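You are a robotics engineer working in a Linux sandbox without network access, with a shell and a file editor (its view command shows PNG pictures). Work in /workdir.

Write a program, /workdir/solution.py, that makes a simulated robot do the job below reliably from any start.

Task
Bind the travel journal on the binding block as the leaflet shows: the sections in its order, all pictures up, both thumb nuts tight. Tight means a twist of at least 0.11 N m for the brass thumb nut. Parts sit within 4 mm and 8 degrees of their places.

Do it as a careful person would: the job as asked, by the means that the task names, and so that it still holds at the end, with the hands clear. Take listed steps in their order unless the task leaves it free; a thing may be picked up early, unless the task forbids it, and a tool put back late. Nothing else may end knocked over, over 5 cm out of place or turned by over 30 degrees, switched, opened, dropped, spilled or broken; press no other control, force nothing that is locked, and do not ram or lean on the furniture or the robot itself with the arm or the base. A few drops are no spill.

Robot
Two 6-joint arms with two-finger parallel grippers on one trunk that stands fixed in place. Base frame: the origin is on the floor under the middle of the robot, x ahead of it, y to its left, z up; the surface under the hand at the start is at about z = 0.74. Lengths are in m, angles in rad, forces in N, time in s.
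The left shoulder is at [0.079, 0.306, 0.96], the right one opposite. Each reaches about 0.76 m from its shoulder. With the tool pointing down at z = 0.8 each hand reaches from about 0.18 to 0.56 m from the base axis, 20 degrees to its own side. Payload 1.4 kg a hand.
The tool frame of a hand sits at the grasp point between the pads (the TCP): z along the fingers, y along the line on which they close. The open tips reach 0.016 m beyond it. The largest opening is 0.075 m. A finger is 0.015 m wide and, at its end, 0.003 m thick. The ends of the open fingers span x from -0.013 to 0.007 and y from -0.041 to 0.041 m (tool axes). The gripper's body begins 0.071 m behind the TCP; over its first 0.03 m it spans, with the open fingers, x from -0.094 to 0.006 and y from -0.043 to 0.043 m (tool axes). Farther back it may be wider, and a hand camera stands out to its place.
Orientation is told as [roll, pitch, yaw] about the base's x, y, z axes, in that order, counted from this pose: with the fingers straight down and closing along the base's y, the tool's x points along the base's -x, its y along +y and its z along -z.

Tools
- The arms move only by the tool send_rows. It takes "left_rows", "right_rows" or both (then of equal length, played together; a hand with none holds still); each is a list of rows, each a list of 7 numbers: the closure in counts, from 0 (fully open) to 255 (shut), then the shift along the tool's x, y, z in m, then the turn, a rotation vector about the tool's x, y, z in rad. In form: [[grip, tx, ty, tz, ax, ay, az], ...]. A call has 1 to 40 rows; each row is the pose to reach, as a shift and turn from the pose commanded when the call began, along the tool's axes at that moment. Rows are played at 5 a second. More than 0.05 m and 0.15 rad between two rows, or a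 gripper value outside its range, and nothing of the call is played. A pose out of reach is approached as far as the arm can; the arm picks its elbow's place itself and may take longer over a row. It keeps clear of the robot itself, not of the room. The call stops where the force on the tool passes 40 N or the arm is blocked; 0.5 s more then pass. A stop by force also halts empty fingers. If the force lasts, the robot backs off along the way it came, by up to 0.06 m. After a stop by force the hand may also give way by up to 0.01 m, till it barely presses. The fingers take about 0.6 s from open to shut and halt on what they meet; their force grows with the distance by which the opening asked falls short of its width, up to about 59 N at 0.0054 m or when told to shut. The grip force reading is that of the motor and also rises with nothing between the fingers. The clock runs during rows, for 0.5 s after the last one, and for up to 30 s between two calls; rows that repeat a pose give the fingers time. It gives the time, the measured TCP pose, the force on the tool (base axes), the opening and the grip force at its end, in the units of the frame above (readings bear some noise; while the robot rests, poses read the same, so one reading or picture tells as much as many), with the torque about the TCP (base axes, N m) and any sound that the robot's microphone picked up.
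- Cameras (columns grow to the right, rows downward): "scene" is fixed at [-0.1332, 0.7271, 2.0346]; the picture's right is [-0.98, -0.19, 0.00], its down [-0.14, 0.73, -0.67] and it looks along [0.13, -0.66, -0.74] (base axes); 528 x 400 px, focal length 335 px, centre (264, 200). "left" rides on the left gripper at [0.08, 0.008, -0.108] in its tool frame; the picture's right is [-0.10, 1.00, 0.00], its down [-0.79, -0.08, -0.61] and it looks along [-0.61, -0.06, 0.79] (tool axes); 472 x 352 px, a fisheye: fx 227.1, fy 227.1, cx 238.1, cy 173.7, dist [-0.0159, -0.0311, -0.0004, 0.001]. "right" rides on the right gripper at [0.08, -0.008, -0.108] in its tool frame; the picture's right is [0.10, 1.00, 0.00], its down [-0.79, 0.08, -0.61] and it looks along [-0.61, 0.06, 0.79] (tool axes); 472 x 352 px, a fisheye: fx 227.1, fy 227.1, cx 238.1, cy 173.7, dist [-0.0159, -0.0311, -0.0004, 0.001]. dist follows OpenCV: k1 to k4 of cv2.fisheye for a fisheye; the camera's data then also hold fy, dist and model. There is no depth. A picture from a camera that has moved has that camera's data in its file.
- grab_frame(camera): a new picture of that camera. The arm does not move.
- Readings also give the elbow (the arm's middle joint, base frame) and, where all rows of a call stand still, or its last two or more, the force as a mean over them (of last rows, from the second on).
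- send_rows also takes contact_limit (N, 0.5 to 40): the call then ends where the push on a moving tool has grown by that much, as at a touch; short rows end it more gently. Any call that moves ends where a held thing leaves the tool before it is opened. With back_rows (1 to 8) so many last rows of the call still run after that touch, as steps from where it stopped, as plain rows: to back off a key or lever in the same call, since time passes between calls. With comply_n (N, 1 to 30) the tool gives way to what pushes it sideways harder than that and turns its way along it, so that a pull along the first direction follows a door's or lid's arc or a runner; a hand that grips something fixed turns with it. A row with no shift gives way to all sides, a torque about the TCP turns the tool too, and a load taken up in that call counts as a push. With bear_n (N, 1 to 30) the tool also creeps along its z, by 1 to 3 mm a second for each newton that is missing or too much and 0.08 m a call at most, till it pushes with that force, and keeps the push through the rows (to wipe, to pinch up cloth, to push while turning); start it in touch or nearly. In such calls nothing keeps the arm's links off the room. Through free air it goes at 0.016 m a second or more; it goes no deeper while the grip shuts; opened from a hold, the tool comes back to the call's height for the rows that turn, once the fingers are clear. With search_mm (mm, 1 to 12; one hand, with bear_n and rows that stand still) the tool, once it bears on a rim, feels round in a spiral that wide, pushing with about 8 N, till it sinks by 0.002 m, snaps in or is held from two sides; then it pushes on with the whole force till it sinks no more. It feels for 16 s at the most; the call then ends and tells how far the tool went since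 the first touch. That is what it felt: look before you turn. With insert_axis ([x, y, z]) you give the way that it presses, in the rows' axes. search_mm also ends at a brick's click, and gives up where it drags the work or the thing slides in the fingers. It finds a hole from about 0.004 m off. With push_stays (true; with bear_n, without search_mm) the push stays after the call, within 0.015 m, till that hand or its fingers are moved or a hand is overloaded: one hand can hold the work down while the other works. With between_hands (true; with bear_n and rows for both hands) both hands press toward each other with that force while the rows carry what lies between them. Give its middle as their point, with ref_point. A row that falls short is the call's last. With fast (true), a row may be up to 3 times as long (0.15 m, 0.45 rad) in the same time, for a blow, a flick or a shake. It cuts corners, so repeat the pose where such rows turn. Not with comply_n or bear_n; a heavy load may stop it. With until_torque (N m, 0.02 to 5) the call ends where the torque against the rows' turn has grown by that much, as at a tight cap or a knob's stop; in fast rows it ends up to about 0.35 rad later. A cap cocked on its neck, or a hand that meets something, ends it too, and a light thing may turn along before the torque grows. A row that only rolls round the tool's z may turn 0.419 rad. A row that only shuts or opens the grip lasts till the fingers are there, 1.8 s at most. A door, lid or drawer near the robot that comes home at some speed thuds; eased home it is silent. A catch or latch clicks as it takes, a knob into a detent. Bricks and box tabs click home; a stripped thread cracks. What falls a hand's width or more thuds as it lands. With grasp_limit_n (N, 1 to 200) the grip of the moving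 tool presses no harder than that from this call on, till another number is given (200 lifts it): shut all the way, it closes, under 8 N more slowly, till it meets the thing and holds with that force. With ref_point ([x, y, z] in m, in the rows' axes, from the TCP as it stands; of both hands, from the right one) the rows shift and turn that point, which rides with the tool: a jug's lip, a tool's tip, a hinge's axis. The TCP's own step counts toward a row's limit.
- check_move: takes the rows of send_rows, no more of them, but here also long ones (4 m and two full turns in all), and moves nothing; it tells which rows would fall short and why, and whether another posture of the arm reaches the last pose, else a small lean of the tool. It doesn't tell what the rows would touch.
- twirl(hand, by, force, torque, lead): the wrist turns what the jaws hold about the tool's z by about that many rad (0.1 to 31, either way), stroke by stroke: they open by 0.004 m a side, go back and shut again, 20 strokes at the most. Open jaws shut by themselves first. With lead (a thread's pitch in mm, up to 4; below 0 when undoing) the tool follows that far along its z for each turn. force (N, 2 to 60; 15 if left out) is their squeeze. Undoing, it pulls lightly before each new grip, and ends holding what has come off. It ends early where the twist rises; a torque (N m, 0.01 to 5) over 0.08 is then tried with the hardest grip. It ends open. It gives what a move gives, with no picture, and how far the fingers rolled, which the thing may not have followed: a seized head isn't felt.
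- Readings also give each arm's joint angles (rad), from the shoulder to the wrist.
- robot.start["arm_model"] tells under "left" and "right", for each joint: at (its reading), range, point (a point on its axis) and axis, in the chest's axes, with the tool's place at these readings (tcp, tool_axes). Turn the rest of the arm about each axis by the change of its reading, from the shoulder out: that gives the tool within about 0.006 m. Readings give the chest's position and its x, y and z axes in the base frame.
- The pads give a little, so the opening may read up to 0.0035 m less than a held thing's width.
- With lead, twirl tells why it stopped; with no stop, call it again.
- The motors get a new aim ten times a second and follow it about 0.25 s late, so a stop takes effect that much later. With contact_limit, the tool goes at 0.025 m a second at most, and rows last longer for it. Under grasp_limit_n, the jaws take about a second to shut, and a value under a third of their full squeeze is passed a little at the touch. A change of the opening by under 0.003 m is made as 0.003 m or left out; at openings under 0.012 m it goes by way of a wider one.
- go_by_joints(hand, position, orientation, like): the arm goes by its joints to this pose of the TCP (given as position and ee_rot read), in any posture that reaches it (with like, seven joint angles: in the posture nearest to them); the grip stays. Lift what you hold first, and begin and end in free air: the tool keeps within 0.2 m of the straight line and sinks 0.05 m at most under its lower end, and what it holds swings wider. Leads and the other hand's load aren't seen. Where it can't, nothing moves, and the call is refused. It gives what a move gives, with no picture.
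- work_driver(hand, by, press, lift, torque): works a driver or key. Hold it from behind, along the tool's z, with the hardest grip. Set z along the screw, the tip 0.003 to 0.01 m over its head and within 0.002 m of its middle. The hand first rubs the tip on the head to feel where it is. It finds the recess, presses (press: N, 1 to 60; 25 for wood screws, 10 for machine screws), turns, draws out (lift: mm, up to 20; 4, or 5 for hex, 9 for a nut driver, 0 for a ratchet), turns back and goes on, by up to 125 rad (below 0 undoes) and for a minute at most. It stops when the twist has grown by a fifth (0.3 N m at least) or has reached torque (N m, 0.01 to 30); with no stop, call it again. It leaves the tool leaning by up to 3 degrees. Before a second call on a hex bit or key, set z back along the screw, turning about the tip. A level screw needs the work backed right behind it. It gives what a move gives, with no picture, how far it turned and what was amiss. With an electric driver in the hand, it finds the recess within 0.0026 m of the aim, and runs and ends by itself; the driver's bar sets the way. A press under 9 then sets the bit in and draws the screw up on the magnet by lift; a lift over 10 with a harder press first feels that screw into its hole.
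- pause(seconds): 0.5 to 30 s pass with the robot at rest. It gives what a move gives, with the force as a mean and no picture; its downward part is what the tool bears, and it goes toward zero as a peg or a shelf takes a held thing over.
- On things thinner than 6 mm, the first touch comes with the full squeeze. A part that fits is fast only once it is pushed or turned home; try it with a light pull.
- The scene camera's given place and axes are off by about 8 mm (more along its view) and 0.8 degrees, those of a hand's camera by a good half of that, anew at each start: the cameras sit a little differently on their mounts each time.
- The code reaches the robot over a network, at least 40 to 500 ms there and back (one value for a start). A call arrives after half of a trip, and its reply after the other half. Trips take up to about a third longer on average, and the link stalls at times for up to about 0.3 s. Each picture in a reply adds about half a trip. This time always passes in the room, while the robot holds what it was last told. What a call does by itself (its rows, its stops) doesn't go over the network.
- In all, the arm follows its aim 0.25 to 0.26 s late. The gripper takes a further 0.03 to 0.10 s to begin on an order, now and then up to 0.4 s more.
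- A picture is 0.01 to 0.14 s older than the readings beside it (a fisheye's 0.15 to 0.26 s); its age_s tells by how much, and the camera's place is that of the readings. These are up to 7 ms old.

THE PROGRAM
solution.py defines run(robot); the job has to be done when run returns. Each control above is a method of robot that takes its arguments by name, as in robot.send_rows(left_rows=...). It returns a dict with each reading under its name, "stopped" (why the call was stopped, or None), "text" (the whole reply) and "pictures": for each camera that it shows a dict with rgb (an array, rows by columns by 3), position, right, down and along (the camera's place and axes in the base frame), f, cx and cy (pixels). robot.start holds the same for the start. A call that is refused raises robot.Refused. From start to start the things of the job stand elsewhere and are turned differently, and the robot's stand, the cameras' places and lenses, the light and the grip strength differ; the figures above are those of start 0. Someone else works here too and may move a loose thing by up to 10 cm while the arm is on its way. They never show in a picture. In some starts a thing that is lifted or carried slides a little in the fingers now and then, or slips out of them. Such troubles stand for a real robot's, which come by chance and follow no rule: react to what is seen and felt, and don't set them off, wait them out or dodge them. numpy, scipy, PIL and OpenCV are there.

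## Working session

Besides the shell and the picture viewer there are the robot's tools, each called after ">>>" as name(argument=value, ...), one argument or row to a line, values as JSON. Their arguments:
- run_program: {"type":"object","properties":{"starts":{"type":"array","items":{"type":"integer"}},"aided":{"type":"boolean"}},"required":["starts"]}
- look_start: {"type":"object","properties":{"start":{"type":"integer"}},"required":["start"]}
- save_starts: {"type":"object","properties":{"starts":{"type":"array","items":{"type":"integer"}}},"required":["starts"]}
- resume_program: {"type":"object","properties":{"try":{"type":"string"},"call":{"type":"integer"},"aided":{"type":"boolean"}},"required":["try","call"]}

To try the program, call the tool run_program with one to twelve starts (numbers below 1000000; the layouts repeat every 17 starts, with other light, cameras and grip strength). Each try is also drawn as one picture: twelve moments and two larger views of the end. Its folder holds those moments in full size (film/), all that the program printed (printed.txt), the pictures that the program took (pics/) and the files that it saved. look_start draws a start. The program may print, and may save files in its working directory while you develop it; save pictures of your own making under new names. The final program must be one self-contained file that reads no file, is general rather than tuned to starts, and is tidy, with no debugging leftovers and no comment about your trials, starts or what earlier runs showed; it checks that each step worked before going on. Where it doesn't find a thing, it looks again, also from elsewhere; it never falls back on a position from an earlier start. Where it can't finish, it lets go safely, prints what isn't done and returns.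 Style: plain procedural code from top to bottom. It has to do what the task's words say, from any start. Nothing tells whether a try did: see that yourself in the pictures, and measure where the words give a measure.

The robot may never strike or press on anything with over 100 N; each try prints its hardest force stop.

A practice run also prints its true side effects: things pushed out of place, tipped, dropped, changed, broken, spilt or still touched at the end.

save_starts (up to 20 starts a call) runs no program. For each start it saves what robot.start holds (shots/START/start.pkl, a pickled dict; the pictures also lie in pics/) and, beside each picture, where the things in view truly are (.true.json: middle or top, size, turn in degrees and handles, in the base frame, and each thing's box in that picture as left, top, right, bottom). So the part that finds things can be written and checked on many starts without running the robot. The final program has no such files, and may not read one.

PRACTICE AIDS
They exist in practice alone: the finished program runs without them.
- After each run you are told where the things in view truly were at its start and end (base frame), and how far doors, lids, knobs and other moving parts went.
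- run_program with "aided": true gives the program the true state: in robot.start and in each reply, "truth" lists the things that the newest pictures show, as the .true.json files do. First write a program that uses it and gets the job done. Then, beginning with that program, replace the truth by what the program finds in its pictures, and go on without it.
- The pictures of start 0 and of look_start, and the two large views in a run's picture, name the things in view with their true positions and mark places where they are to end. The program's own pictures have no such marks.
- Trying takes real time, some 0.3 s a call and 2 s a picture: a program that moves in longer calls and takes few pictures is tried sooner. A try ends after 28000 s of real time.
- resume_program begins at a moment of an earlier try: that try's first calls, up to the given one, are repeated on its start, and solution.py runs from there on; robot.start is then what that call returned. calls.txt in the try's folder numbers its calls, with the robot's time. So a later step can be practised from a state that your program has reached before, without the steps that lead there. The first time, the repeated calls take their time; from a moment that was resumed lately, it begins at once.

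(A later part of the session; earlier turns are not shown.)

```bash
cd /workdir && cat src/60_handling.py && cat src/70_steps.py
```

```text
# ---------------------------------------------------------------- taking and putting down

# How far a held thing may have shifted and turned along the tool's axes.
LOOSENESS = {"plate": (0.003, 0.0005, 0.002, 0.02, 0.05, 0.01), "bar": (0.002, 0.0005, 0.002, 0.005, 0.005, 0.02),
             "washer": (0.002, 0.0005, 0.002, 0.008, 0.005, 0.008), "nut": (0.002, 0.0005, 0.002, 0.008, 0.005, 0.008)}
PLATE_SLIDES = list(product((0,), (0, 0.003), (0, -0.07, 0.07, -0.14, 0.14)))
SMALL_SLIDES = [(x, 0, 0) for x in (0, -0.002, 0.002, -0.004, 0.004, -0.006, 0.006)]


def grips(arm, width):
    return width - 0.0045 < arm.opening < width + 0.003


def hold_at(arm, T):
    """The tool pose that puts the held thing at T."""
    return T @ inverse(arm.held.T)


def lift(job, arm, height, speed=0.05):
    move(job, arm, within_reach(arm, shifted(tool_of(arm), UP * height)), speed=speed, rest=1)


def see_held(job, view):
    """Measures how the held thing sits in the fingers, where it may have slid or tipped. Returns how far it has.

    A small part looks the same when it is nearer and higher, so its height is kept as it was felt.
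    """
    arm, held, tool = view.arm, view.arm.held, tool_at(view.arm, view.q)
    if not grips(arm, held.grasp.width):
        raise RuntimeError("the %s has left the fingers" % held.name)
    small, fits = held.name not in PAINTS, []
    for x, z, pitch in SMALL_SLIDES if small else PLATE_SLIDES:
        guess = tool @ pose(PAD_POINT + (x, 0, z), turn((0, pitch, 0))) @ pose(-PAD_POINT) @ held.T
        lever = np.kron(np.eye(2), tool[:3, :3])
        lever[:3, 3:] = np.cross(tool[:3, :3].T, guess[:3, 3] - apply(tool, PAD_POINT)).T
        covariance = lever @ np.diag(LOOSENESS[kind_of(held.name)]) ** 2 @ lever.T
        if small:
            covariance -= np.outer(covariance[2], covariance[2]) / (covariance[2, 2] + 1e-9)
            fits.append(fit_outline(view, slid_to(view, guess, (tool @ held.T)[2, 3]), outline_of(held.name), covariance, (3, 2, 2)))
        else:
            fits.append(fit_flat(view, guess, outline_of(held.name), covariance, (6, 4, 3, 2)))
        if fits[0].support > 0.8:
            break
    fit = max(fits, key=lambda fit: worth(fit) * ((1.9 if small else 1.3) if fit is fits[0] else 1))
    if fit.support < (0.65 if small else 0.45) or fit.seen < 0.3:
        return 0.0
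    before, held.T = held.T, inverse(tool) @ fit.T
    return np.linalg.norm(apply(held.T, corners_of(held.name)) - apply(before, corners_of(held.name)), axis=1).max()


def feel_floor(job, name, plan, view, T):
    """Touches what a low part lies on with the open fingers, as its height is hard to see. Returns its pose by that."""
    arm, goal, tips = plan.arm, T @ plan.grasp.T, hand_points(plan.grasp.gap)
    floor = T[2, 3] - table_height(T, kind_of(name)) + TABLE_Z
    over = apply(goal, tips)[:, 2].min() - floor
    if not -0.001 < over < 0.004:
        return T
    move(job, arm, shifted(goal, UP * 0.008), within_reach(arm, shifted(goal, UP * (-over - 0.006))), speed=0.03)
    felt = slid_to(view, T, T[2, 3] + apply(tool_of(arm), tips)[:, 2].min() - floor)
    job.things[name].T = slid_to(view, T, resting(job, felt, kind_of(name))[2, 3])
    return job.things[name].T


def pick(job, name, plan):
    """Takes a thing; False if it was not as expected."""
    arm, g, thing = plan.arm, plan.grasp, job.things[name]
    arm.gap = g.gap
    above = thing.T @ g.T
    job.failed_grasps.append(above)
    above = shifted(above, UP * (apply(thing.T, corners_of(name))[:, 2].max() + 0.01 - apply(above, hand_points(g.gap))[:, 2].min()))
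    travel(job, arm, within_reach(arm, above))
    view = look(job, arm)
    T = see(job, view, name)
    if T is None or (name == "back" and holes_first(view, T) is not T):
        job.things[name].sure = False
        return False
    if name in NUTS + WASHERS:
        T = feel_floor(job, name, plan, view, T)
    goal = T @ g.T
    move(job, arm, shifted(goal, UP * 0.008), goal, speed=0.03)
    settle(job, arm, goal, within=(0.001, 0.0008, 0.015, 0.02), tries=3)
    before = tool_of(arm)
    blocked = before[2, 3] - goal[2, 3] > 0.003
    if not blocked:
        set_grip(job, arm, 0, GRIP_FORCE[kind_of(name)] * (1 + 7 * abs(g.point[0])), 7)
    if blocked or not grips(arm, g.width):
        job.things[name].sure = False
        set_grip(job, arm, g.gap, rows=4)
        lift(job, arm, 0.03)
        return False
    arm.held = Record(name=name, T=inverse(before) @ T, points=corners_of(name), grasp=g, origin=T)
    arm.held.T[1, 3] -= apply(arm.held.T, g.point)[1]
    del job.things[name], job.failed_grasps[-1]
    lift(job, arm, 0.02, speed=0.04)
    see_held(job, look(job, arm))
    return True


def let_go(job, arm, rise=0.03):
    held = arm.held
    job.things[held.name], arm.held = thing_at(tool_of(arm) @ held.T, sure=False), None
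    set_grip(job, arm, held.grasp.gap, rows=4)
    lift(job, arm, rise)


def put_down(job, arm, goal):
    """Puts the held thing down at a stop on its way."""
    name, origin = arm.held.name, arm.held.origin
    travel(job, arm, within_reach(arm, hold_at(arm, shifted(goal.T, UP * 0.015))))
    see_held(job, look(job, arm))
    T = hold_at(arm, goal.T)
    lowest = apply(goal.T, corners_of(name))[:, 2].min() if name in PAINTS else apply(T, load_points(arm))[:, 2].min()
    T = shifted(T, UP * (goal.floor + 0.0005 - lowest))
    move(job, arm, shifted(T, UP * 0.008), T, speed=0.03)
    let_go(job, arm)
    thing = job.things[name]
    if name in PAINTS:
        job.things[name] = thing_at(levelled(thing.T, goal.floor + thickness(name)), level=abs(goal.floor - REST_Z) < 1e-6)
    else:
        stance = thing.T if is_lying(thing.T) else upright(thing.T)
        height = goal.floor - TABLE_Z + table_height(stance, kind_of(name))
        job.things[name] = thing_at(shifted(stance, UP * (height - stance[2, 3])), goal.floor == BLOCK_Z, not is_lying(origin))


def slide(job, name, contact, direction, length):
    """Slides a thing with the shut fingertips, after the plates that lie in its way."""
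    length, ahead = free_way(job, name, contact, direction, length)
    if ahead:
        find(job, ahead)
        gap = (job.things[ahead].T[:3, 3] - job.things[name].T[:3, 3]) @ direction - 2 * PLATE_HALF[1]
        if gap - length < FINGER_ROOM:
            slide(job, ahead, contact, direction, length - gap + FINGER_ROOM + 0.004)
            gap = (job.things[ahead].T[:3, 3] - job.things[name].T[:3, 3]) @ direction - 2 * PLATE_HALF[1]
            length = min(length, gap - 0.8 * FINGER_ROOM)
    hook = plan_hook(job, name, contact, direction, length) if length > 0.003 else None
    if hook is None:
        return
    arm, thing = hook.arm, job.things[name]
    arm.gap = 0.0
    top = apply(thing.T, corners_of(name))[:, 2].max()
    rise = top + 0.008 - apply(hook.first, hand_points(0))[:, 2].min()
    travel(job, arm, within_reach(arm, shifted(hook.first, UP * rise)))
    move(job, arm, hook.first, speed=0.03)
    settle(job, arm, hook.first, within=(0.003, 0.001, 0.05, 0.05), tries=2)
    job.things[name] = thing_at(pushed(thing.T, contact, direction, length), sure=False)
    move(job, arm, hook.last, speed=0.03)
    move(job, arm, within_reach(arm, shifted(hook.last, UP * rise - 0.004 * direction)), rest=1)
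    find(job, name)


def fetch(job, name, goals, rise):
    """Takes a thing in a grasp that suits one of the goals. It may be slid nearer or change hands on the way."""
    stops = 0
    for _ in range(12):
        find(job, name)
        T = job.things[name].T
        grasps = grasps_for(name, T)
        direct = None if is_lying(T) else plan_move(job, name, T, grasps, goals, rise)
        plan = direct
        if direct is None or (direct.cost > 2 and stops < 2):
            relay = plan_move(job, name, T, grasps, stops_for(job, name, spare_places(job, name, T), goals, rise), 0.015)
            plan = relay if relay and (direct is None or relay.cost < direct.cost) else direct
        way = plan_slide(job, name) if plan is None or plan.grasp.cost > 1.3 else None
        if way and (plan is None or (way.short < 0.02 and name in PAINTS)):
            slide(job, name, way.contact, way.direction, way.length)
            if distance(job.things[name].T, T) > 0.005:
                continue
        if plan is None:
            raise RuntimeError("there is no way to take the %s" % name)
        if pick(job, name, plan):
            if plan is direct:
                return plan
            put_down(job, plan.arm, plan.goal)
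            stops += 1
    raise RuntimeError("the %s could not be taken" % name)


def free_hands(job):
    """After a mishap: notes what was lost, puts down what is still held and lifts the hands."""
    for arm in job.arms.values():
        take_readings(job, job.robot.pause(seconds=1.0))
        held = arm.held
        if held and not grips(arm, held.grasp.width):
            job.things[held.name] = thing_at(levelled(tool_of(arm) @ held.T, REST_Z), sure=False)
            arm.held = None
        elif held:
            lift(job, arm, max(TRAVEL_Z - apply(tool_of(arm), load_points(arm))[:, 2].min(), 0.001), speed=0.03)
            g = Record(**{**vars(held.grasp), "T": inverse(held.T)})
            plan = plan_move(job, held.name, None, [g], spare_places(job, held.name, tool_of(arm) @ held.T), 0.015, [arm])
            floor = apply(held.origin, corners_of(held.name))[:, 2].min()
            put_down(job, arm, plan.goal if plan else goal_at(held.origin, floor=floor))
        elif arm.opening < arm.gap - 0.002 or (arm.gap == 0 and arm.opening > 0.002):
            set_grip(job, arm, min(arm.opening + 0.012, FULL_OPENING), rows=4)


def persist(job, step, *arguments):
    """Tries a step till it has worked; after a few mishaps the last one is passed on."""
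    mishap = None
    for _ in range(6):
        try:
            if mishap:
                free_hands(job)
            if "block" in job.things and not job.things["block"].sure:
                find_block(job)
            return step(job, *arguments)
        except (RuntimeError, job.robot.Refused) as error:
            mishap = error
    raise RuntimeError(mishap)


# ---------------------------------------------------------------- the bar, the plates and the rings

# Where to try next after a miss: along the line of sight and across it.
RETRIES = 1e-3 * np.array([(0, 0), (0, 0), (2, 0), (-2, 0), (0, 1.5), (0, -1.5), (4, 0), (-4, 0), (1, 0), (-1, 0)])
# Where to urge the bar on the pocket's rim, across its base and along it; friction takes half of the way.
RUBS = 1e-3 * np.array([(0, 0), (6, 0), (-6, 0), (6, 2), (-6, 2), (6, -2), (-6, -2)])
# Once it has sunk it is urged both ways along its length, as one end may still lie on the rim.
SETTLING_RUBS = 1e-3 * np.array([(0, 5), (0, -5), (0, 1)])
POSTS_SPREAD = np.array([0.001, 0.001, 0.0003, 0.005, 0.005, 0.02])


def retry_offset(view, point, retry):
    toward = unit((view.T[:3, 3] - point) * (1, 1, 0))
    return retry[0] * toward + retry[1] * np.cross(UP, toward)


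def too_high(arm, T, point):
    """How far a point of the held thing is above where it would be with the thing at T."""
    return apply(tool_of(arm) @ arm.held.T, point)[2] - apply(T, point)[2]


def enter(job, arm, T, point, depth):
    """Lowers the held thing through the pose where a point of it should enter, and on by depth.

    The shoulder alone brings it there, so that no other joint's friction can spoil the aim.
    """
    at, height = apply(arm.held.T, point), apply(T, point)[2]
    q = arm.q + arm.play
    inside = sunk(arm, q, at, height - 0.0015)
    path = [q + share * (inside - q) for share in eased(abs(inside - q)[1], 0.005)]
    path += straight_path(arm, tool_at(arm, inside), shifted(tool_at(arm, inside), UP * (0.0015 - depth)), 0.02)
    follow(job, arm, path)


def line_up(job, arm, T, point, within):
    """Holds the held thing a little above a pose, so that a point of it is on target when the shoulder sinks."""
    goal, at = hold_at(arm, T), apply(arm.held.T, point)
    above = tool_at(arm, sunk(arm, joints_at(arm, goal), at, apply(T, point)[2] + 0.0045))
    move(job, arm, shifted(above, UP * 0.003), above, speed=0.05)
    settle(job, arm, goal, at, within, tries=6, ahead=True)


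def look_at_block(job, arm):
    """A picture by the carrying hand, and the block's pose in it; once the posts stand on it, they show it too."""
    view = look(job, arm)
    see_held(job, view)
    seen = see_block(job, view)
    B = job.things["block"].T if seen is None else seen
    if arm.held.name != "bar":
        lowest, tips = stack_height(job) + 0.007, (0, 0, POST_TOP)
        fit = fit_outline(past_load(view), B @ POCKET, lambda eye: post_edges(eye, lowest), POSTS_SPREAD, (3, 2, 2))
        if fit.support > 0.5:
            return view, between(shifted(B, apply(fit.T, tips) - apply(B @ POCKET, tips)), job.things["block"].T, 0.35)
    if seen is None:
        job.things["block"].sure = False
        raise RuntimeError("the block is not where it was")
    return view, B


def bar_is_seated(job, arm):
    """Whether the bar stands upright in its pocket, as seen by the hand that has just let it go."""
    for view in (lambda: look(job, arm), lambda: look_at(job, apply(job.things["block"].T @ POCKET, (0, 0, 0.03)), 0.07, 0.75)):
        view = view()
        B = see(job, past_things(job, view, ["bar"]), "block", seen=0.2)
        seat = (job.things["block"].T if B is None else B) @ POCKET
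        fit = fit_small(placed(view), seat, "bar", (0.002, 0.002, 0.001, 0.05, 0.05, 0.04))
        if fit.support > 0.6:
            return distance(fit.T, seat) < 0.0045 and abs(fit.T[2, 1]) < 0.038 and abs(fit.T[2, 0]) < 0.1
    return False


def stand_bar_on_block(job, goals):
    """Stands the bar on the block beside its pocket, where it rights itself and can be taken anew at a known height."""
    B = job.things["block"].T
    spots = [goal_at(B @ flat_pose(u, 0, 0.005, yaw), 3 * abs(u), 1, BLOCK_Z) for u in (-0.025, 0, 0.025, 0.05)
             for yaw in np.arange(24) * np.pi / 12]
    plan = fetch(job, "bar", stops_for(job, "bar", spots, goals, 0.03), 0.03)
    travel(job, plan.arm, within_reach(plan.arm, hold_at(plan.arm, shifted(plan.goal.T, UP * 0.015))))
    plan.goal.T = look_at_block(job, plan.arm)[1] @ inverse(B) @ plan.goal.T
    put_down(job, plan.arm, plan.goal)


def rub_in(job, arm, T):
    """Sets the held bar down at T, on the pocket's rim, and slides it about by the wrist. Returns whether it sank."""
    at, start = arm.held.T[:3, 3], arm.q + arm.play
    pressed = sunk(arm, start, at, T[2, 3] - 0.0065)
    _, axes, points = chain(arm.hand, pressed)
    levers = np.cross(axes, T[:3, 3] - points)[:, :2].T * (0, 0, 0, 1, 1, 0)

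    def rub_along(start, rubs):
        path = []
        for end in pressed + rubs @ (np.linalg.pinv(levers) @ T[:2, :2]).T:
            path += [start + share * (end - start) for share in eased(np.abs(end - start).max(), 0.006)]
            start = end
        follow(job, arm, path)
        return start

    for rub in RUBS:
        start = rub_along(start, rub[None])
        if too_high(arm, T, (0, 0, 0)) < -0.0034:
            rub_along(start, SETTLING_RUBS)
            return True
    return False


def set_bar(job):
    seats = [POCKET, POCKET @ flat_pose(0, 0, 0, np.pi)]
    goals = [goal_at(job.things["block"].T @ seat, slant_cost=4) for seat in seats]
    find(job, "bar")
    if abs(job.things["bar"].T[2, 3] - BLOCK_Z) > 0.002 or is_lying(job.things["bar"].T):
        stand_bar_on_block(job, goals)
    goals = [goal_at(job.things["block"].T @ seat, slant_cost=4) for seat in seats]
    plan = fetch(job, "bar", goals, 0.03)
    arm, rim = plan.arm, seats[plan.goal is goals[1]] @ pose(-POCKET[2, 3] * UP)
    for retry in RETRIES[1:] * 0.6:
        travel(job, arm, hold_at(arm, shifted(job.things["block"].T @ rim, UP * 0.016)))
        view, B = look_at_block(job, arm)
        T = slid_to(view, B @ rim, BLOCK_Z)
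        T = shifted(T, retry_offset(view, T[:3, 3], retry))
        line_up(job, arm, T, (0, 0, 0), (0.0007, 0.001, 0.035, 0.008))
        if rub_in(job, arm, T):
            break
    else:
        raise RuntimeError("the bar does not go into its pocket")
    let_go(job, arm)
    if not bar_is_seated(job, arm):
        raise RuntimeError("the bar is not in its pocket")
    note_on_block(job, "bar", POCKET)


def beside(arm, T, B):
    """The tool pose moved off the block's side, toward the robot, so that the camera sees past the load."""
    across = B[:3, 1] * -np.sign(B[:3, 1] @ turn((0, 0, bearing(arm, T[:3, 3])[0]))[:, 0])
    options = np.array([shifted(T, way * across) for way in (0.09, 0.075, 0.06, -0.075)])
    return within_reach(arm, options[np.minimum(room_at(arm, options)[1], 0).argmax()])


def plate_is_down(job, arm, name, seat):
    for view in (lambda: look(job, arm), lambda: look_at(job, apply(job.things["block"].T, seat[:3, 3]), 0.06)):
        T = job.things["block"].T @ seat
        fit = fit_outline(view(), T, outline_of(name), (0.003, 0.003, 0.002, 0.02, 0.02, 0.05), (8, 5, 3, 2, 2))
        if fit.support > 0.45 and np.abs(apply(fit.T, HOLES) - apply(T, HOLES)).max() < 0.0065 and lean_of(fit.T) < 0.1:
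            return True
    return False


def lay_plate(job, name):
    seat = pose((0, 0, stack_height(job) + thickness(name)))
    entry = POCKET[2, 3] + POST_TOP + thickness(name)
    plan = fetch(job, name, [goal_at(shifted(job.things["block"].T @ seat, UP * 0.013), slant_cost=1)], entry - seat[2, 3] - 0.008)
    arm, holes = plan.arm, HOLES.mean(0)
    for retry in RETRIES:
        B = job.things["block"].T
        travel(job, arm, beside(arm, hold_at(arm, B @ pose((0, 0, entry + 0.008))), B))
        view, B = look_at_block(job, arm)
        B = shifted(B, retry_offset(view, apply(B, holes), retry))
        travel(job, arm, within_reach(arm, hold_at(arm, B @ pose((0, 0, entry + 0.011)))), rest=0)
        for _ in range(3):
            line_up(job, arm, B @ pose((0, 0, entry)), holes, (0.0007, 0.001, 0.035, 0.015))
            if see_held(job, look(job, arm)) < 0.0012:
                break
        tips = apply(hold_at(arm, np.eye(4)), hand_points(arm.opening))[:, 2].min()
        release = seat[2, 3] - thickness(name) - min(tips, -thickness(name) - 0.003) + 0.0015
        depth = np.clip(entry - release, 0.007, 0.01)
        enter(job, arm, B @ pose((0, 0, entry)), holes, depth)
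        see_held(job, look(job, arm))
        if too_high(arm, B @ pose((0, 0, entry)), holes) < -0.55 * depth:
            break
        lift(job, arm, 0.01)
    else:
        raise RuntimeError("the %s does not go over the posts" % name)
    if release < entry - 0.012:
        move(job, arm, hold_at(arm, B @ pose((0, 0, release))), speed=0.04)
        if too_high(arm, B @ pose((0, 0, release)), holes) > 0.007:
            raise RuntimeError("the %s sticks on the posts" % name)
    let_go(job, arm)
    if not plate_is_down(job, arm, name, seat):
        raise RuntimeError("the %s does not lie on the stack" % name)
    note_on_block(job, name, seat)


def feel_nut(job, arm, R):
    """Stands the held nut on the front cover for a moment, to learn how low it sits in the fingers."""
    boxes, height = obstacles(job), stack_height(job) + NUT_HEIGHT / 2
    spots = [pose(apply(job.things["block"].T, (u, 0, height)), R) for u in np.arange(-0.045, 0.03, 0.015)]
    T = min(spots, key=lambda T: 9 * (not hand_fits(boxes, hold_at(arm, T), arm.opening + 0.004))
            + min(strain(arm, hold_at(arm, T)[None], 0.01)[0], 5))
    travel(job, arm, within_reach(arm, hold_at(arm, shifted(T, UP * 0.012))), rest=0)
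    move(job, arm, within_reach(arm, hold_at(arm, shifted(T, UP * -0.005))), speed=0.02)
    view, lower = look(job, arm), too_high(arm, T, (0, 0, 0))
    nut = tool_of(arm) @ arm.held.T
    arm.held.T = inverse(tool_of(arm)) @ slid_to(view, nut, nut[2, 3] - lower + np.clip(lower / 2, -0.001, 0.001))
    see_held(job, view)


def thread_ring(job, name, hole, half, lowest):
    """Puts a washer or a nut over a post and lets it go there; half is half its height, and lowest where it comes to rest."""
    tip = hole + (0, 0, POCKET[2, 3] + POST_TOP)
    spot = apply(job.things["block"].T, tip)
    plan = fetch(job, name, [goal_at(flat_pose(*spot, yaw), slant_cost=9) for yaw in np.arange(24) * np.pi / 12], half + 0.016)
    arm, R = plan.arm, plan.goal.T[:3, :3]
    if name in NUTS:
        feel_nut(job, arm, R)
    away = unit((spot - (hold_at(arm, plan.goal.T) @ arm.mount)[:3, 3]) * (1, 1, 0))
    for retry in RETRIES:
        travel(job, arm, within_reach(arm, hold_at(arm, pose(spot + 0.008 * away + UP * (half + 0.02), R))))
        view, B = look_at_block(job, arm)
        spot = apply(B, tip) + retry_offset(view, apply(B, tip), retry)
        line_up(job, arm, pose(spot + UP * half, R), (0, 0, 0), (0.0005, 0.001, 0.05, 0.1))
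        enter(job, arm, pose(spot + UP * half, R), (0, 0, 0), 0.007)
        if too_high(arm, pose(spot + UP * half), (0, 0, 0)) < -0.003:
            break
    else:
        raise RuntimeError("the %s does not go over its post" % name)
    let_go(job, arm, 0.015)
    seat = pose(hole + (0, 0, lowest))
    T = shifted(job.things["block"].T @ seat, (spot - apply(job.things["block"].T, tip)) * (0.5, 0.5, 0))
    for view in (lambda: look(job, arm), lambda: look_at(job, T[:3, 3], 0.04, 0.75)):
        fit = fit_small(view(), T, kind_of(name))
        if fit.support > 0.5 and np.linalg.norm(fit.T[:3, 3] - T[:3, 3]) < 0.0045:
            return note_on_block(job, name, seat)
    raise RuntimeError("the %s is not on its post" % name)


def put_washer(job, name, hole):
    thread_ring(job, name, hole, WASHER_HEIGHT / 2, stack_height(job) + WASHER_HEIGHT / 2)


def put_nut(job, name, hole):
    thread_ring(job, name, hole, NUT_HEIGHT / 2, POCKET[2, 3] + POST_TOP)


def square_stack(job):
    """Evens up the stack's sides between the fingers."""
    find_block(job)
    B, width = job.things["block"].T, 2 * PLATE_HALF[1]
    grasps = [grasp((u, 0, 0.012), yaw, tilt, roll, width, 12 * (0.06 - u) + abs(tilt) + 20 * abs(roll), -0.001, spare=0.019)
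              for u in np.arange(-0.03, 0.07, 0.015) for yaw in (0, np.pi) for tilt in np.radians((-24, -12, 0, 12, 24, 33))
              for roll in (0, -0.03, 0.03)]
    plan = plan_move(job, "block", None, grasps, [goal_at(B)], 0.045)
    if plan is None:
        return
    arm = plan.arm
    arm.gap = FULL_OPENING
    travel(job, arm, shifted(B @ plan.grasp.T, UP * 0.048))
    seen = see_block(job, look(job, arm))
    T = (B if seen is None else seen) @ plan.grasp.T
    move(job, arm, shifted(T, UP * 0.044), T, speed=0.04)
    settle(job, arm, T, within=(0.0007, 0.002, 0.015, 0.015), tries=3)
    set_grip(job, arm, 0, 10, 8)
    set_grip(job, arm, FULL_OPENING, rows=4)
    lift(job, arm, 0.048)
```

```bash
cd /workdir && cat src/52_finding.py && cat src/55_grasps.py
```

```text
# ---------------------------------------------------------------- looking again

def fits_well(fit, seen=0.4):
    return fit.support > 0.6 and fit.seen > seen


def has_moved(before, now, leeway=1.0):
    return distance(before, now) > 0.004 * leeway or abs(wrap(yaw_of(before) - yaw_of(now))) > 0.02 * leeway


def lean_of(T):
    return np.arccos(np.clip(T[2, 2], -1, 1))


def hole_contrast(view, T):
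    """How much a plate's holes stand out from it, or None if they are out of sight."""
    contrasts = []
    for hole in HOLES:
        inner, outer = (colour_at(view, apply(T, hole + ring(radius, 0))) for radius in (0.0015, 0.006))
        if inner is not None and outer is not None:
            contrasts.append(np.linalg.norm(inner - outer) / (np.linalg.norm(outer) + 20))
    return np.mean(contrasts) if contrasts else None


def holes_first(view, T):
    """The pose of a plain plate, turned round if its holes show at the other end."""
    turned = T @ flat_pose(0, 0, 0, np.pi)
    here, there = hole_contrast(view, T), hole_contrast(view, turned)
    return turned if here is not None and there is not None and there > 2 * here + 0.08 else T


def see(job, view, name, outline=None, seen=0.4):
    """A thing's pose as this view has it, if it is about where it was last; the arms learn from the sighting."""
    thing, outline = job.things[name], outline or outline_of(name)
    if name not in FLAT_THINGS:
        fit = fit_small(view, thing.T, kind_of(name), STANDING * (0.5, 0.5, 0.5, 1, 1, 1))
        if fit.merit < 0.4 and (fit.support < 0.7 or fit.seen < 0.8):
            return None
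        return slid_to(view, fit.T, thing.T[2, 3]) if thing.level else fit.T
    fit = fit_flat(view, thing.T, outline, LEVEL if thing.level else 2 * CLOSE)
    if not thing.level:
        return fit.T if fits_well(fit, seen) else None
    moved = has_moved(thing.T, fit.T)
    if moved and (fit.support < 0.8 or fit.seen < 0.45):
        fit, moved = fit_outline(view, thing.T, outline, LEVEL, (5, 3, 2, 2)), False
    if not fits_well(fit, seen) or (not moved and has_moved(thing.T, fit.T, 1.6)):
        return None
    free = fit_outline(view, fit.T, outline, 3 * CLOSE, (3, 2))
    if moved:
        thing = job.things[name] = thing_at(levelled(fit.T, thing.T[2, 3]), level=True)
    note_sighting(job, view, free, thing)
    calibrate(job, 1)
    T = inverse(view.T) @ fit.T
    fit = fit_outline(placed(view), levelled(view.T @ T, (view.T @ T)[2, 3]), outline, LEVEL, (3, 2))
    return levelled(fit.T, fit.T[2, 3])


def resting(job, T, kind):
    """A small part's pose, moved to the nearest height at which such a part rests there."""
    floors = (TABLE_Z, BOARD_Z, PEG_Z) if kind == "washer" else (TABLE_Z, BOARD_Z)
    if any((np.abs(apply(inverse(rest), T[:3, 3])[:2]) < rest_boxes(name)[0][1][:2]).all() for name, rest in job.rests.items()):
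        floors = (TRAY_Z, REST_Z)
    if (np.abs(apply(inverse(job.things["block"].T), T[:3, 3])[:2]) < BLOCK_HALF).all():
        floors = (BLOCK_Z + BLOCK_BASE, BLOCK_Z + stack_height(job))
    steps = np.array(floors) - TABLE_Z + table_height(T, kind) - T[2, 3]
    step = steps[np.abs(steps).argmin()]
    return shifted(T, UP * step) if abs(step) < 0.0045 else T


def has_room(job, T, name):
    """Whether a small part could be there: within reach, not in the air and not inside another thing."""
    middle = apply(T, corners_of(name).mean(0, keepdims=True))
    boxes = obstacles(job, [name], rests=False)
    under = np.r_[middle[0, :2], apply(T, corners_of(name))[:, 2].min() - 0.025]
    borne_up = under[2] < TABLE_Z or clearance(boxes, under[None])[0] < 0.02
    return middle[0, 0] < 0.77 and abs(middle[0, 1]) < 0.62 and borne_up and clearance(boxes, middle)[0] > 0


def sized_bar(job, sightings, T):
    """The bar's pose at T, or at another height if its size in the views suits that better."""
    guesses = [T] + [slid_to(view, fit.T, resting(job, fit.T, "bar")[2, 3]) for view, fit in sightings]
    options = [[fit_small(view, T, "bar", (0.001, 0.001, 0.0005, 0.01, 0.01, 0.03)) for view, _ in sightings] for T in guesses]
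    first, second = max(options, key=lambda fits: sum(fit.merit for fit in fits))
    return between(first.T, second.T, 0.5)


def inspect_small(job, name):
    """Looks at a small part from two sides; False if it is not to be seen near its last place."""
    kind, thing, sightings = kind_of(name), job.things[name], []
    others = [other for other in job.things if other != name and other not in FLAT_THINGS]
    for swing in (-0.75, 0.75, 0):
        middle = apply(thing.T, corners_of(name).mean(0))
        view = past_things(job, look_at(job, middle, 0.07 if kind == "bar" else 0.05, swing), others)
        fits = [fit_small(view, thing.T, kind)] + spot_small(past_things(job, view, FLAT_THINGS), kind)
        fit = max(fits, key=lambda fit: fit.merit - 2 * distance(fit.T, thing.T))
        if fit.merit > 0.5 and distance(fit.T, thing.T) < 0.16:
            sightings.append((view, fit))
            place = agreed_places(sightings, kind)[0]
            agreed = (place.misses < 0.0065).sum() > 1
            thing.T = resting(job, place.T if agreed else fit.T, kind)
            if agreed and has_room(job, thing.T, name):
                if kind == "bar":
                    thing.T = resting(job, sized_bar(job, sightings[-2:], thing.T), kind)
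                return True
        elif not sightings and swing > 0:
            break
    return False


def plate_places(view, name, heights):
    """The poses at which a picture shows this plate."""
    fits = [spot_flat(view, name, z, 2 * ROUGH) for z in heights]
    return sorted([fit for fit in fits if fit], key=lambda fit: -fit.count)


def inspect_plate(job, name):
    """Looks at a plate from above; False if it is not to be seen near its last place."""
    for swing in (0, 0.75):
        last = job.things[name].T
        view = look_at(job, last[:3, 3], 0.09, swing)
        fits = [fit_outline(view, last, outline_of(name), ROUGH, (10, 7, 5, 3, 2, 2))]
        if fits[0].support < 0.9 or fits[0].seen < 0.55:
            fits += plate_places(view, name, (last[2, 3], REST_Z + thickness(name)))
            fits += [fit_flat(view, levelled(fit.T, last[2, 3]), outline_of(name), 1.5 * CLOSE) for fit in fits if fit.support > 0.4]
        fit = max(fits, key=worth)
        if fit.support > 0.65 and fit.seen > 0.55:
            T = holes_first(view, fit.T) if name == "back" else fit.T
            tops = [floor + thickness(name) for floor in (REST_Z, TABLE_Z) if abs(floor + thickness(name) - T[2, 3]) < 0.0045]
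            level = bool(tops) and lean_of(T) < 0.03
            job.things[name] = thing_at(levelled(T, tops[0]) if level else T, level)
            if distance(T, last) < 0.05:
                return True
    return False


def views_round(job, point):
    return [look_at(job, point + offset, 0.12, swing) for offset, swing in (
        ((0, 0, 0), 0), ((-0.03, 0.06, 0), 1.1), ((-0.03, -0.06, 0), -1.1), ((-0.1, 0, 0), 0))]


def likely_places(job, views, name):
    if name in PAINTS:
        fits = [fit for view in views for fit in plate_places(view, name, (TABLE_Z + 0.01, BLOCK_Z + 0.015))]
        return [fit.T for fit in sorted(fits, key=lambda fit: -fit.count)[:2]]
    others = [other for other in job.things if other != name]
    places = small_places(job, views, kind_of(name), others)[:2]
    places += small_places(job, views, kind_of(name), [other for other in others if other not in FLAT_THINGS])[:2]
    return [place.T for place in places if place.weight > 0.4 and has_room(job, place.T, name)]


def find(job, name):
    """Makes sure where a thing is: it looks where the thing was, then round that place, then everywhere."""
    inspect = inspect_plate if name in PAINTS else inspect_small
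    if name in job.things and (job.things[name].sure or inspect(job, name)):
        job.things[name].sure = True
        return
    last = job.things.pop(name, None)
    for search in range(0 if last else 1, 3):
        views = survey_views(job, (0.05 * (search - 1), 0, 0)) if search else views_round(job, np.r_[last.T[:2, 3], REST_Z])
        for T in likely_places(job, views, name):
            job.things[name] = thing_at(T, sure=False)
            if inspect(job, name):
                job.things[name].sure = True
                return
            del job.things[name]
    raise RuntimeError("the %s is not to be found" % name)


def stack_height(job):
    return sum(thickness(name) for name, thing in job.things.items() if name in PAINTS and thing.on_block is not None)


def note_on_block(job, name, T):
    """Notes that a part has its place, given in the block's frame."""
    job.things[name] = thing_at(job.things["block"].T @ T)
    job.things[name].on_block = T


def see_block(job, view):
    """The block's pose as this view has it; what lies on the block goes with it."""
    loaded = "bar" in job.things and job.things["bar"].on_block is not None
    clear = past_load(view)
    if loaded:
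        clear = without(clear, apply(job.things["block"].T, box_corners((-0.087, -0.031, 0), (0.087, 0.031, stack_height(job)))))
    B = see(job, clear, "block", block_outline(not loaded), 0.15)
    placed(view)
    for thing in job.things.values():
        if thing.on_block is not None:
            thing.T = job.things["block"].T @ thing.on_block
    return B


def find_block(job):
    """Finds the block again, by the top plate once it bears one."""
    stack = [name for name, thing in job.things.items() if name in PAINTS and thing.on_block is not None]
    top = max(stack, key=lambda name: job.things[name].on_block[2, 3]) if stack else "block"
    for swing, away in ((0, 0.1), (0.75, 0.14), (-0.75, 0.14)):
        view = look_at(job, job.things[top].T[:3, 3], away, swing)
        if see_block(job, view) is not None:
            job.things["block"].sure = True
            return
        fit = spot_flat(view, top, job.things[top].T[2, 3], CLOSE)
        if fit:
            turned = abs(wrap(yaw_of(fit.T) - yaw_of(job.things["block"].T))) > np.pi / 2
            job.things["block"] = thing_at(levelled(fit.T @ flat_pose(0, 0, 0, np.pi * turned), BLOCK_Z), level=True)
    raise RuntimeError("the block is not to be found")


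# ---------------------------------------------------------------- choosing a grasp

PAD_POINT = np.array([-0.001, 0, 0.0105])
GRIP_FORCE = {"plate": 25, "bar": 25, "washer": 15, "nut": 15}


def grasp(point, yaw, tilt, roll, width, cost=0.0, lowest=None, spare=0.013):
    """A tool pose in an upright frame with the pads' ends round a point; the higher fingertip may be set to a height."""
    R = hand_turn(yaw, tilt, roll)
    T = pose(point - R @ PAD_POINT, R)
    if lowest is not None:
        tips = [apply(T, [(0.005, y, TIP_DEPTH), (-0.0058, y, TIP_DEPTH)])[:, 2].min() for y in (width / 2, -width / 2)]
        T = shifted(T, UP * (lowest - max(tips)))
    return Record(T=T, point=np.array(point, float), width=width, gap=min(width + spare, FULL_OPENING), cost=cost, tilt=tilt)


def plate_grasps(name):
    """Grasps across the plate's width, by its long edges; the shallow ones are for a plate on a flat top."""
    grasps = []
    for yaw in (0, np.pi):
        for u in (-0.073, -0.033, -0.018, 0, 0.018, 0.033, 0.073):
            for tilt in np.radians((-33, -24, -12, 0, 12, 24, 33, 39)):
                cost = abs(u + 0.015) * 8 + 0.6 * abs(tilt) + (0.7 if yaw else 0) + (abs(u) > 0.05)
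                grasps.append(grasp((u, 0, 0), yaw, tilt, 0, 2 * PLATE_HALF[1], cost + 3 + 3 * abs(tilt), 0.0005 - thickness(name)))
                for roll in np.radians((0, -3, 3, -6, 6, -9, 9, -12, 12)):
                    lowest = -thickness(name) - 0.002 - 0.002 * abs(np.sin(tilt)) + 0.01 * abs(roll)
                    grasps.append(grasp((u, 0, 0), yaw, tilt, roll, 2 * PLATE_HALF[1], cost + 9 * abs(roll), lowest))
    return grasps


def bar_grasps():
    """Grasps across both posts of the standing bar, or by one of them."""
    tilts = np.radians(np.arange(-32, 57, 8))
    both = [grasp((0, 0, 0.04), yaw, tilt, roll, 2 * (POST_Y + POST_RADIUS), abs(tilt - 0.15) + 9 * abs(roll), spare=0.018)
            for yaw in (0, np.pi) for tilt in tilts for roll in (0, -0.08, 0.08)]
    return both + [grasp((0, y, 0.04), yaw, tilt, 0, 2 * POST_RADIUS, 2 + abs(tilt), spare=0.016)
                   for y in (POST_Y, -POST_Y) for yaw in np.arange(12) * np.pi / 6 for tilt in tilts]


def ring_grasps(radius, lowest):
    """Grasps across a standing nut or washer."""
    return [grasp((0, 0, 0), yaw, tilt, roll, 2 * radius, 1.5 * abs(tilt) + 9 * abs(roll), lowest)
            for yaw in np.arange(24) * np.pi / 12 for tilt in np.radians((-20, -10, 0, 10, 20, 30, 37, 43, 48))
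            for roll in ((0, -0.15, 0.15) if tilt > 0.6 else (0,))]


def lying_grasps(name, T):
    """Grasps along the level y axis of a bar or nut that lies on its side; round one post or a nut, they may roll far."""
    floor = TABLE_Z + T[2, 3] - table_height(T, kind_of(name))
    slight, rolls = (0, -0.07, 0.07), np.radians((0, -10, 10, -20, 20, -30, 30))
    holds = [((0, 0, 0), 2 * NUT_RADIUS, 0, rolls[:5])]
    if name == "bar":
        holds = [((0, 0, 0.028), 2 * (POST_Y + POST_RADIUS), 0, slight), ((0, 0, BAR_THICKNESS / 2), 2 * BAR_HALF[1], 0.3, slight)]
        holds += [((0, y, 0.028), 2 * POST_RADIUS, 2, rolls) for y in (POST_Y, -POST_Y)]
    grasps = []
    for point, width, cost, rolls in holds:
        on_posts = point[2] > BAR_THICKNESS
        for side, tilt, roll in product((np.pi / 2, -np.pi / 2), np.radians(np.arange(-35, 51, 5)), rolls):
            g = grasp(apply(T, point), np.arctan2(T[1, 1], T[0, 1]) + side, tilt, roll, width, cost + 4 * abs(roll))
            fingers = hand_points(g.gap)[:2 * len(FINGER_HULL)]
            lowest = floor + (0.004 if name == "bar" and not on_posts else 0.0008)
            g.T, g.point = inverse(T) @ shifted(g.T, UP * (lowest - apply(g.T, fingers)[:, 2].min())), np.array(point, float)
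            at_base = (np.abs(apply(g.T, fingers)[:, ::2] - (0, BAR_THICKNESS / 2)) < (BAR_HALF[0] + 0.004, 0.007)).all(1).any()
            if apply(inverse(g.T), point)[2] < TIP_DEPTH - 0.002 and not (on_posts and at_base):
                grasps.append(g)
    return grasps


def is_lying(T):
    return abs(T[2, 2]) < 0.7


def grasps_for(name, T):
    kind = kind_of(name)
    if kind == "plate":
        return plate_grasps(name)
    if is_lying(T):
        return lying_grasps(name, T)
    if kind == "washer":
        on_peg = abs(T[2, 3] - PEG_Z - WASHER_HEIGHT / 2) < 0.001
        return ring_grasps(WASHER_RADIUS, -0.006 if on_peg else 0.0003 - WASHER_HEIGHT / 2)
    return bar_grasps() if kind == "bar" else ring_grasps(NUT_RADIUS, -0.0045)


def strain(arm, poses, rise, gap=FULL_OPENING):
    """What it costs the arm to be at these poses and a little above them; infinite where it cannot."""
    joints, room = room_at(arm, np.array([shifted(poses, UP * z) for z in (0, rise)]), gap)
    room, bend = room.min(0), joints[..., 2].min(0) - JOINT_LOW[2]
    across = np.maximum(-SIDE[arm.hand] * joints[0, ..., 0] - 0.85, 0)
    return np.where(room < 0, np.inf, 0.6 * np.exp(-np.abs(bend) / 0.25) + 0.5 * np.exp(-np.abs(room) / 0.1) + 12 * across)


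def doubts(job, name, T, grasps):
    """What speaks against each grasp: that it failed before, or that the hand comes low over unknown things."""
    poses = T @ np.array([g.T for g in grasps])
    costs = np.zeros(len(grasps))
    for failed in job.failed_grasps:
        near = np.linalg.norm(poses[:, :3, 3] - failed[:3, 3], axis=1) < 0.012
        costs += 1.5 * near * (np.abs(poses[:, :3, 1] @ failed[:3, 1]) > 0.85) * (poses[:, :3, 2] @ failed[:3, 2] > 0.97)
    if name not in PAINTS and T[2, 3] < table_height(T, kind_of(name)) + 0.003:
        points = apply(poses, hand_points(grasps[0].gap))
        local, corners = apply(inverse(T), points), corners_of(name)
        own = ((local > corners.min(0) - 0.003) & (local < corners.max(0) + 0.003)).all(-1)
        costs += np.minimum(0.1 * ((points[..., 2] < TABLE_Z + 0.021) & ~own & ~is_bare(job, points)).sum(1), 1.5)
    return costs


def arrival_costs(arm, grasps, goals, rise):
    """What it costs the arm to be at each goal with each grasp."""
    poses = np.array([goal.T for goal in goals]) @ np.array([[g.T] for g in grasps])
    slants = np.array([[max(abs(g.tilt) - 0.3, 0)] for g in grasps]) * [goal.slant_cost for goal in goals]
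    return strain(arm, poses, rise) + slants + [goal.cost for goal in goals]


def plan_move(job, name, T, grasps, goals, rise, arms=None):
    """The cheapest arm, grasp and goal that take a thing from pose T (None if it is held) to one of the goals, or None."""
    if not goals or not grasps:
        return None
    arms = arms or list(job.arms.values())
    holds = np.array([g.T for g in grasps])
    own_costs = np.array([g.cost for g in grasps]) + (0 if T is None else doubts(job, name, T, grasps))
    costs = np.full((len(arms), len(grasps), len(goals)), np.inf)
    for k, arm in enumerate(arms):
        first = own_costs + (0 if T is None else strain(arm, T @ holds, 0.015))
        able = np.flatnonzero(np.isfinite(first))
        if len(able):
            costs[k, able] = first[able, None] + arrival_costs(arm, [grasps[i] for i in able], goals, rise)
    boxes, fitting, tests = obstacles(job, [name]), {}, 0
    first_boxes = obstacles(job) if name == "bar" else boxes
    for index in np.argsort(costs, axis=None)[:np.isfinite(costs).sum()]:
        k, i, j = np.unravel_index(index, costs.shape)
        if i not in fitting:
            fitting[i] = T is None or hand_fits(first_boxes, T @ holds[i], grasps[i].gap)
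        tests += fitting[i]
        if fitting[i] and hand_fits(boxes, goals[j].T @ holds[i], grasps[i].gap):
            return Record(arm=arms[k], grasp=grasps[i], goal=goals[j], cost=costs[k, i, j])
        if tests > 3000:
            break
    return None


def goal_at(T, cost=0.0, slant_cost=0.0, floor=None):
    """A pose to bring a thing to; floor is the height of what it is put down on, if it is a stop on the way."""
    return Record(T=T, cost=cost, slant_cost=slant_cost, floor=floor)


def outline_points(name):
    return np.vstack([border(low[0], high[0], low[1], high[1], 0.008) + (0, 0, z)
                      for low, high in boxes_of(name) for z in np.linspace(low[2], high[2], 2 + int((high[2] - low[2]) / 0.01))])


def spare_places(job, name, T):
    """Goals where a thing can be put down to be taken anew; those between the arms come first."""
    boxes = obstacles(job, [name], rests=False)
    empty = [rest for rest in job.rests.values() if clearance(boxes, apply(rest, patch(-0.085, 0.085, -0.028, 0.028, 0.014) + 0.002 * UP)).min() > 0.005]
    if name in PAINTS:
        return [goal_at(rest @ flat_pose(0, 0, thickness(name) + 0.001, yaw), floor=REST_Z) for rest in empty for yaw in (0, np.pi)]
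    size = 0.05 if name == "bar" else 0.03
    room = cv2.distanceTransform(np.pad(job.bare > 0, 1).astype(np.uint8), cv2.DIST_L2, 5)[1:-1, 1:-1] * TABLE_CELL
    points = TABLE_POINTS[::4, ::4][(room > size)[::4, ::4]]
    points = list(points[clearance(obstacles(job, [name]), points) > size]) + [rest[:3, 3] + (TRAY_Z - REST_Z) * UP for rest in empty]
    chosen = []
    for point in sorted(points, key=lambda p: np.hypot(p[0] - 0.35, p[1]))[:600]:
        if point[0] > 0.24 and all(np.linalg.norm(point - other) > 0.05 for other in chosen):
            chosen.append(point)
    stances = [(np.eye(4), 0)]
    if is_lying(T):
        stances = [(pose(R=turn((0, lean + flip, 0))), 3 * abs(lean)) for lean in (0, -0.15, 0.15, -0.3, 0.3)
                   for flip in ((0,) if name == "bar" else (0, np.pi))] + [(pose(R=(LYING_BAR if name == "bar" else LYING_NUT)[:3, :3]), 4)]
    goals = []
    for point in chosen[:14]:
        for stance, cost in stances:
            height = 0.005 - apply(stance, corners_of(name))[:, 2].min()
            goals += [goal_at(flat_pose(*(point + UP * height), yaw) @ stance, cost + np.hypot(point[0] - 0.35, point[1]), floor=point[2])
                      for yaw in np.arange(18) * np.pi / 9]
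    return goals


def upright(T):
    """The pose that a thing takes when it is stood down from this one."""
    return levelled(T @ pose(R=turn((0, np.pi * (T[2, 2] < 0), 0))), T[2, 3])


def stops_for(job, name, stops, goals, rise):
    """The places to stop at, each with what it will cost to go on from there to one of the goals."""
    if not stops:
        return stops
    grasps = grasps_for(name, np.eye(4))
    holds, onward = np.array([g.T for g in grasps]), np.full(len(stops), 7.0)
    places, index = np.unique(np.round([upright(stop.T)[:2].ravel() for stop in stops], 2), axis=0, return_index=True, return_inverse=True)[1:]
    starts = np.array([upright(stops[k].T) for k in places])
    for arm in job.arms.values():
        ends = [g.cost for g in grasps] + arrival_costs(arm, grasps, goals, rise).min(1)
        best = np.argsort(ends)[:60]
        onward = np.minimum(onward, (ends[best] + strain(arm, starts[:, None] @ holds[best], 0.015)).min(1)[index.ravel()])
    for stop, cost in zip(stops, onward):
        stop.cost += 1.3 + (4 if is_lying(stop.T) else cost)
    return stops


# ---------------------------------------------------------------- sliding far things nearer

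FINGER_ROOM = 0.018


def borne(job, T):
    """Whether a plate's middle is well over the rails of the rests."""
    offsets = [v for u, v, _ in (apply(inverse(rest), T[:3, 3]) for rest in job.rests.values()) if abs(u) < 0.025 and abs(v) < 0.1]
    return bool(offsets) and min(offsets) < 0.02 and max(offsets) > -0.02


def pushed(T, contact, direction, length):
    """Where a plate gets to when a point of it is pushed along, as friction spread over it makes it turn."""
    for _ in range(int(round(length / 0.0025))):
        lever = T[:3, :3] @ contact
        spin = UP * np.cross(lever, 0.0025 * direction)[2] / (0.052 ** 2 + lever @ lever)
        T = nudged(T, np.r_[0.0025 * direction - np.cross(spin, lever), spin])
    return T


def free_way(job, name, contact, direction, length):
    """How far a thing can be pushed, and the loose plate that has to go ahead of it, if there is one."""
    T = job.things[name].T
    racked = name in PAINTS and borne(job, T)
    movable = [other for other, thing in job.things.items() if racked and other in PAINTS and other != name and thing.on_block is None
               and abs((thing.T[:3, 3] - T[:3, 3]) @ T[:3, 0]) < 0.03 and 0 < (thing.T[:3, 3] - T[:3, 3]) @ direction < 0.25]
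    boxes, corners = obstacles(job, [name] + movable, rests=not racked), corners_of(name)
    way = 0.0
    for step in np.arange(0.005, length + 0.005, 0.005):
        moved = pushed(T, contact, direction, step)
        ahead = apply(moved, outline_points(name)) + (0.014 if racked else 0.003) * direction
        new = clearance(Record(into=inverse(T)[None], low=corners.min(0) - 0.005, high=corners.max(0) + 0.005), ahead) > 0
        if clearance(boxes, ahead).min() < 0.001:
            break
        if not (borne(job, moved) if racked else is_bare(job, ahead[new]).sum() >= 0.95 * new.sum()):
            break
        way = step
    return way, min(movable, key=lambda other: distance(job.things[other].T, T), default=None)


def plan_slide(job, name):
    """The slide that brings a thing nearest to a handy distance from the robot, or None.

    A plate on a short rest cannot go far; one of its ends is swung round instead.
    """
    T = job.things[name].T
    middle = apply(T, corners_of(name).mean(0))
    arm = min(job.arms.values(), key=lambda arm: bearing(arm, middle)[1])

    def shortfall(point):
        return max(bearing(arm, point)[1] - (0.51 if name in PAINTS else 0.56), 0.243 - point[0])

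    angle = 0.0 if middle[0] < 0.243 else bearing(arm, middle)[0] + np.pi
    directions = [turn((0, 0, angle + off))[:, 0] for off in (0, 0.35, -0.35, 0.7, -0.7)]
    contact, length = np.zeros(3), min(shortfall(middle) / 0.9, 0.15)
    if name in PAINTS and borne(job, T):
        wanted = directions[0]
        directions = [unit(T[:3, 1] * (1, 1, 0)) * np.sign(T[:3, 1] @ wanted)]
        if not borne(job, shifted(T, min(length, 0.045) * directions[0])):
            contact, length = np.array([0.07 * np.sign(T[:3, 0] @ wanted), 0, 0]), min(length, 0.04)
    options = []
    for direction in directions if shortfall(middle) > 0.01 else ():
        way, _ = free_way(job, name, contact, direction, length)
        options.append(Record(contact=contact, direction=direction, length=way, short=shortfall(middle + way * direction)))
    return min((option for option in options if option.length > 0.008), key=lambda option: option.short, default=None)


def plan_hook(job, name, contact, direction, length):
    """The arm, and the poses between which its shut fingertips push a thing from behind."""
    T = job.things[name].T
    points = apply(T, outline_points(name))
    middle = apply(T, contact + (0, 0, 0.014 * (name == "bar")))
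    in_line = np.abs((points - middle) @ np.cross(direction, UP)) < 0.012
    behind = -((points[in_line] - middle) @ direction).min()
    bottom, top = points[in_line, 2].min(), points[in_line, 2].max()
    boxes, options = obstacles(job, [name]), []
    for lean, yaw, (depth, margin, cost) in product(np.radians(np.arange(0, 59, 3)), (np.pi / 2, -np.pi / 2),
                                                    ((1, 0.005, 0), (0.65, 0.001, 1))):
        R = turn(-lean * np.cross(direction, UP)) @ hand_turn(np.arctan2(-direction[1], -direction[0]) + yaw, 0)
        hull = hand_points(0) @ R.T
        height = top - depth * (top - max(bottom - 0.001, TABLE_Z + 0.002)) - hull[:, 2].min()
        front = (hull[hull[:, 2] + height < top + 0.001] @ direction).max()
        touch = np.r_[middle[:2], height] - (behind + front) * direction
        first, last = pose(touch - margin * direction, R), pose(touch + length * direction, R)
        options += [Record(arm=arm, first=first, last=last, cost=cost + 2 * lean + strain(arm, np.array([first, last]), 0.01, 0).sum())
                    for arm in job.arms.values()]
    for option in sorted(options, key=lambda option: option.cost):
        if np.isfinite(option.cost) and all(hand_fits(boxes, P, 0) for P in (option.first, option.last)):
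            return option
    return None
```

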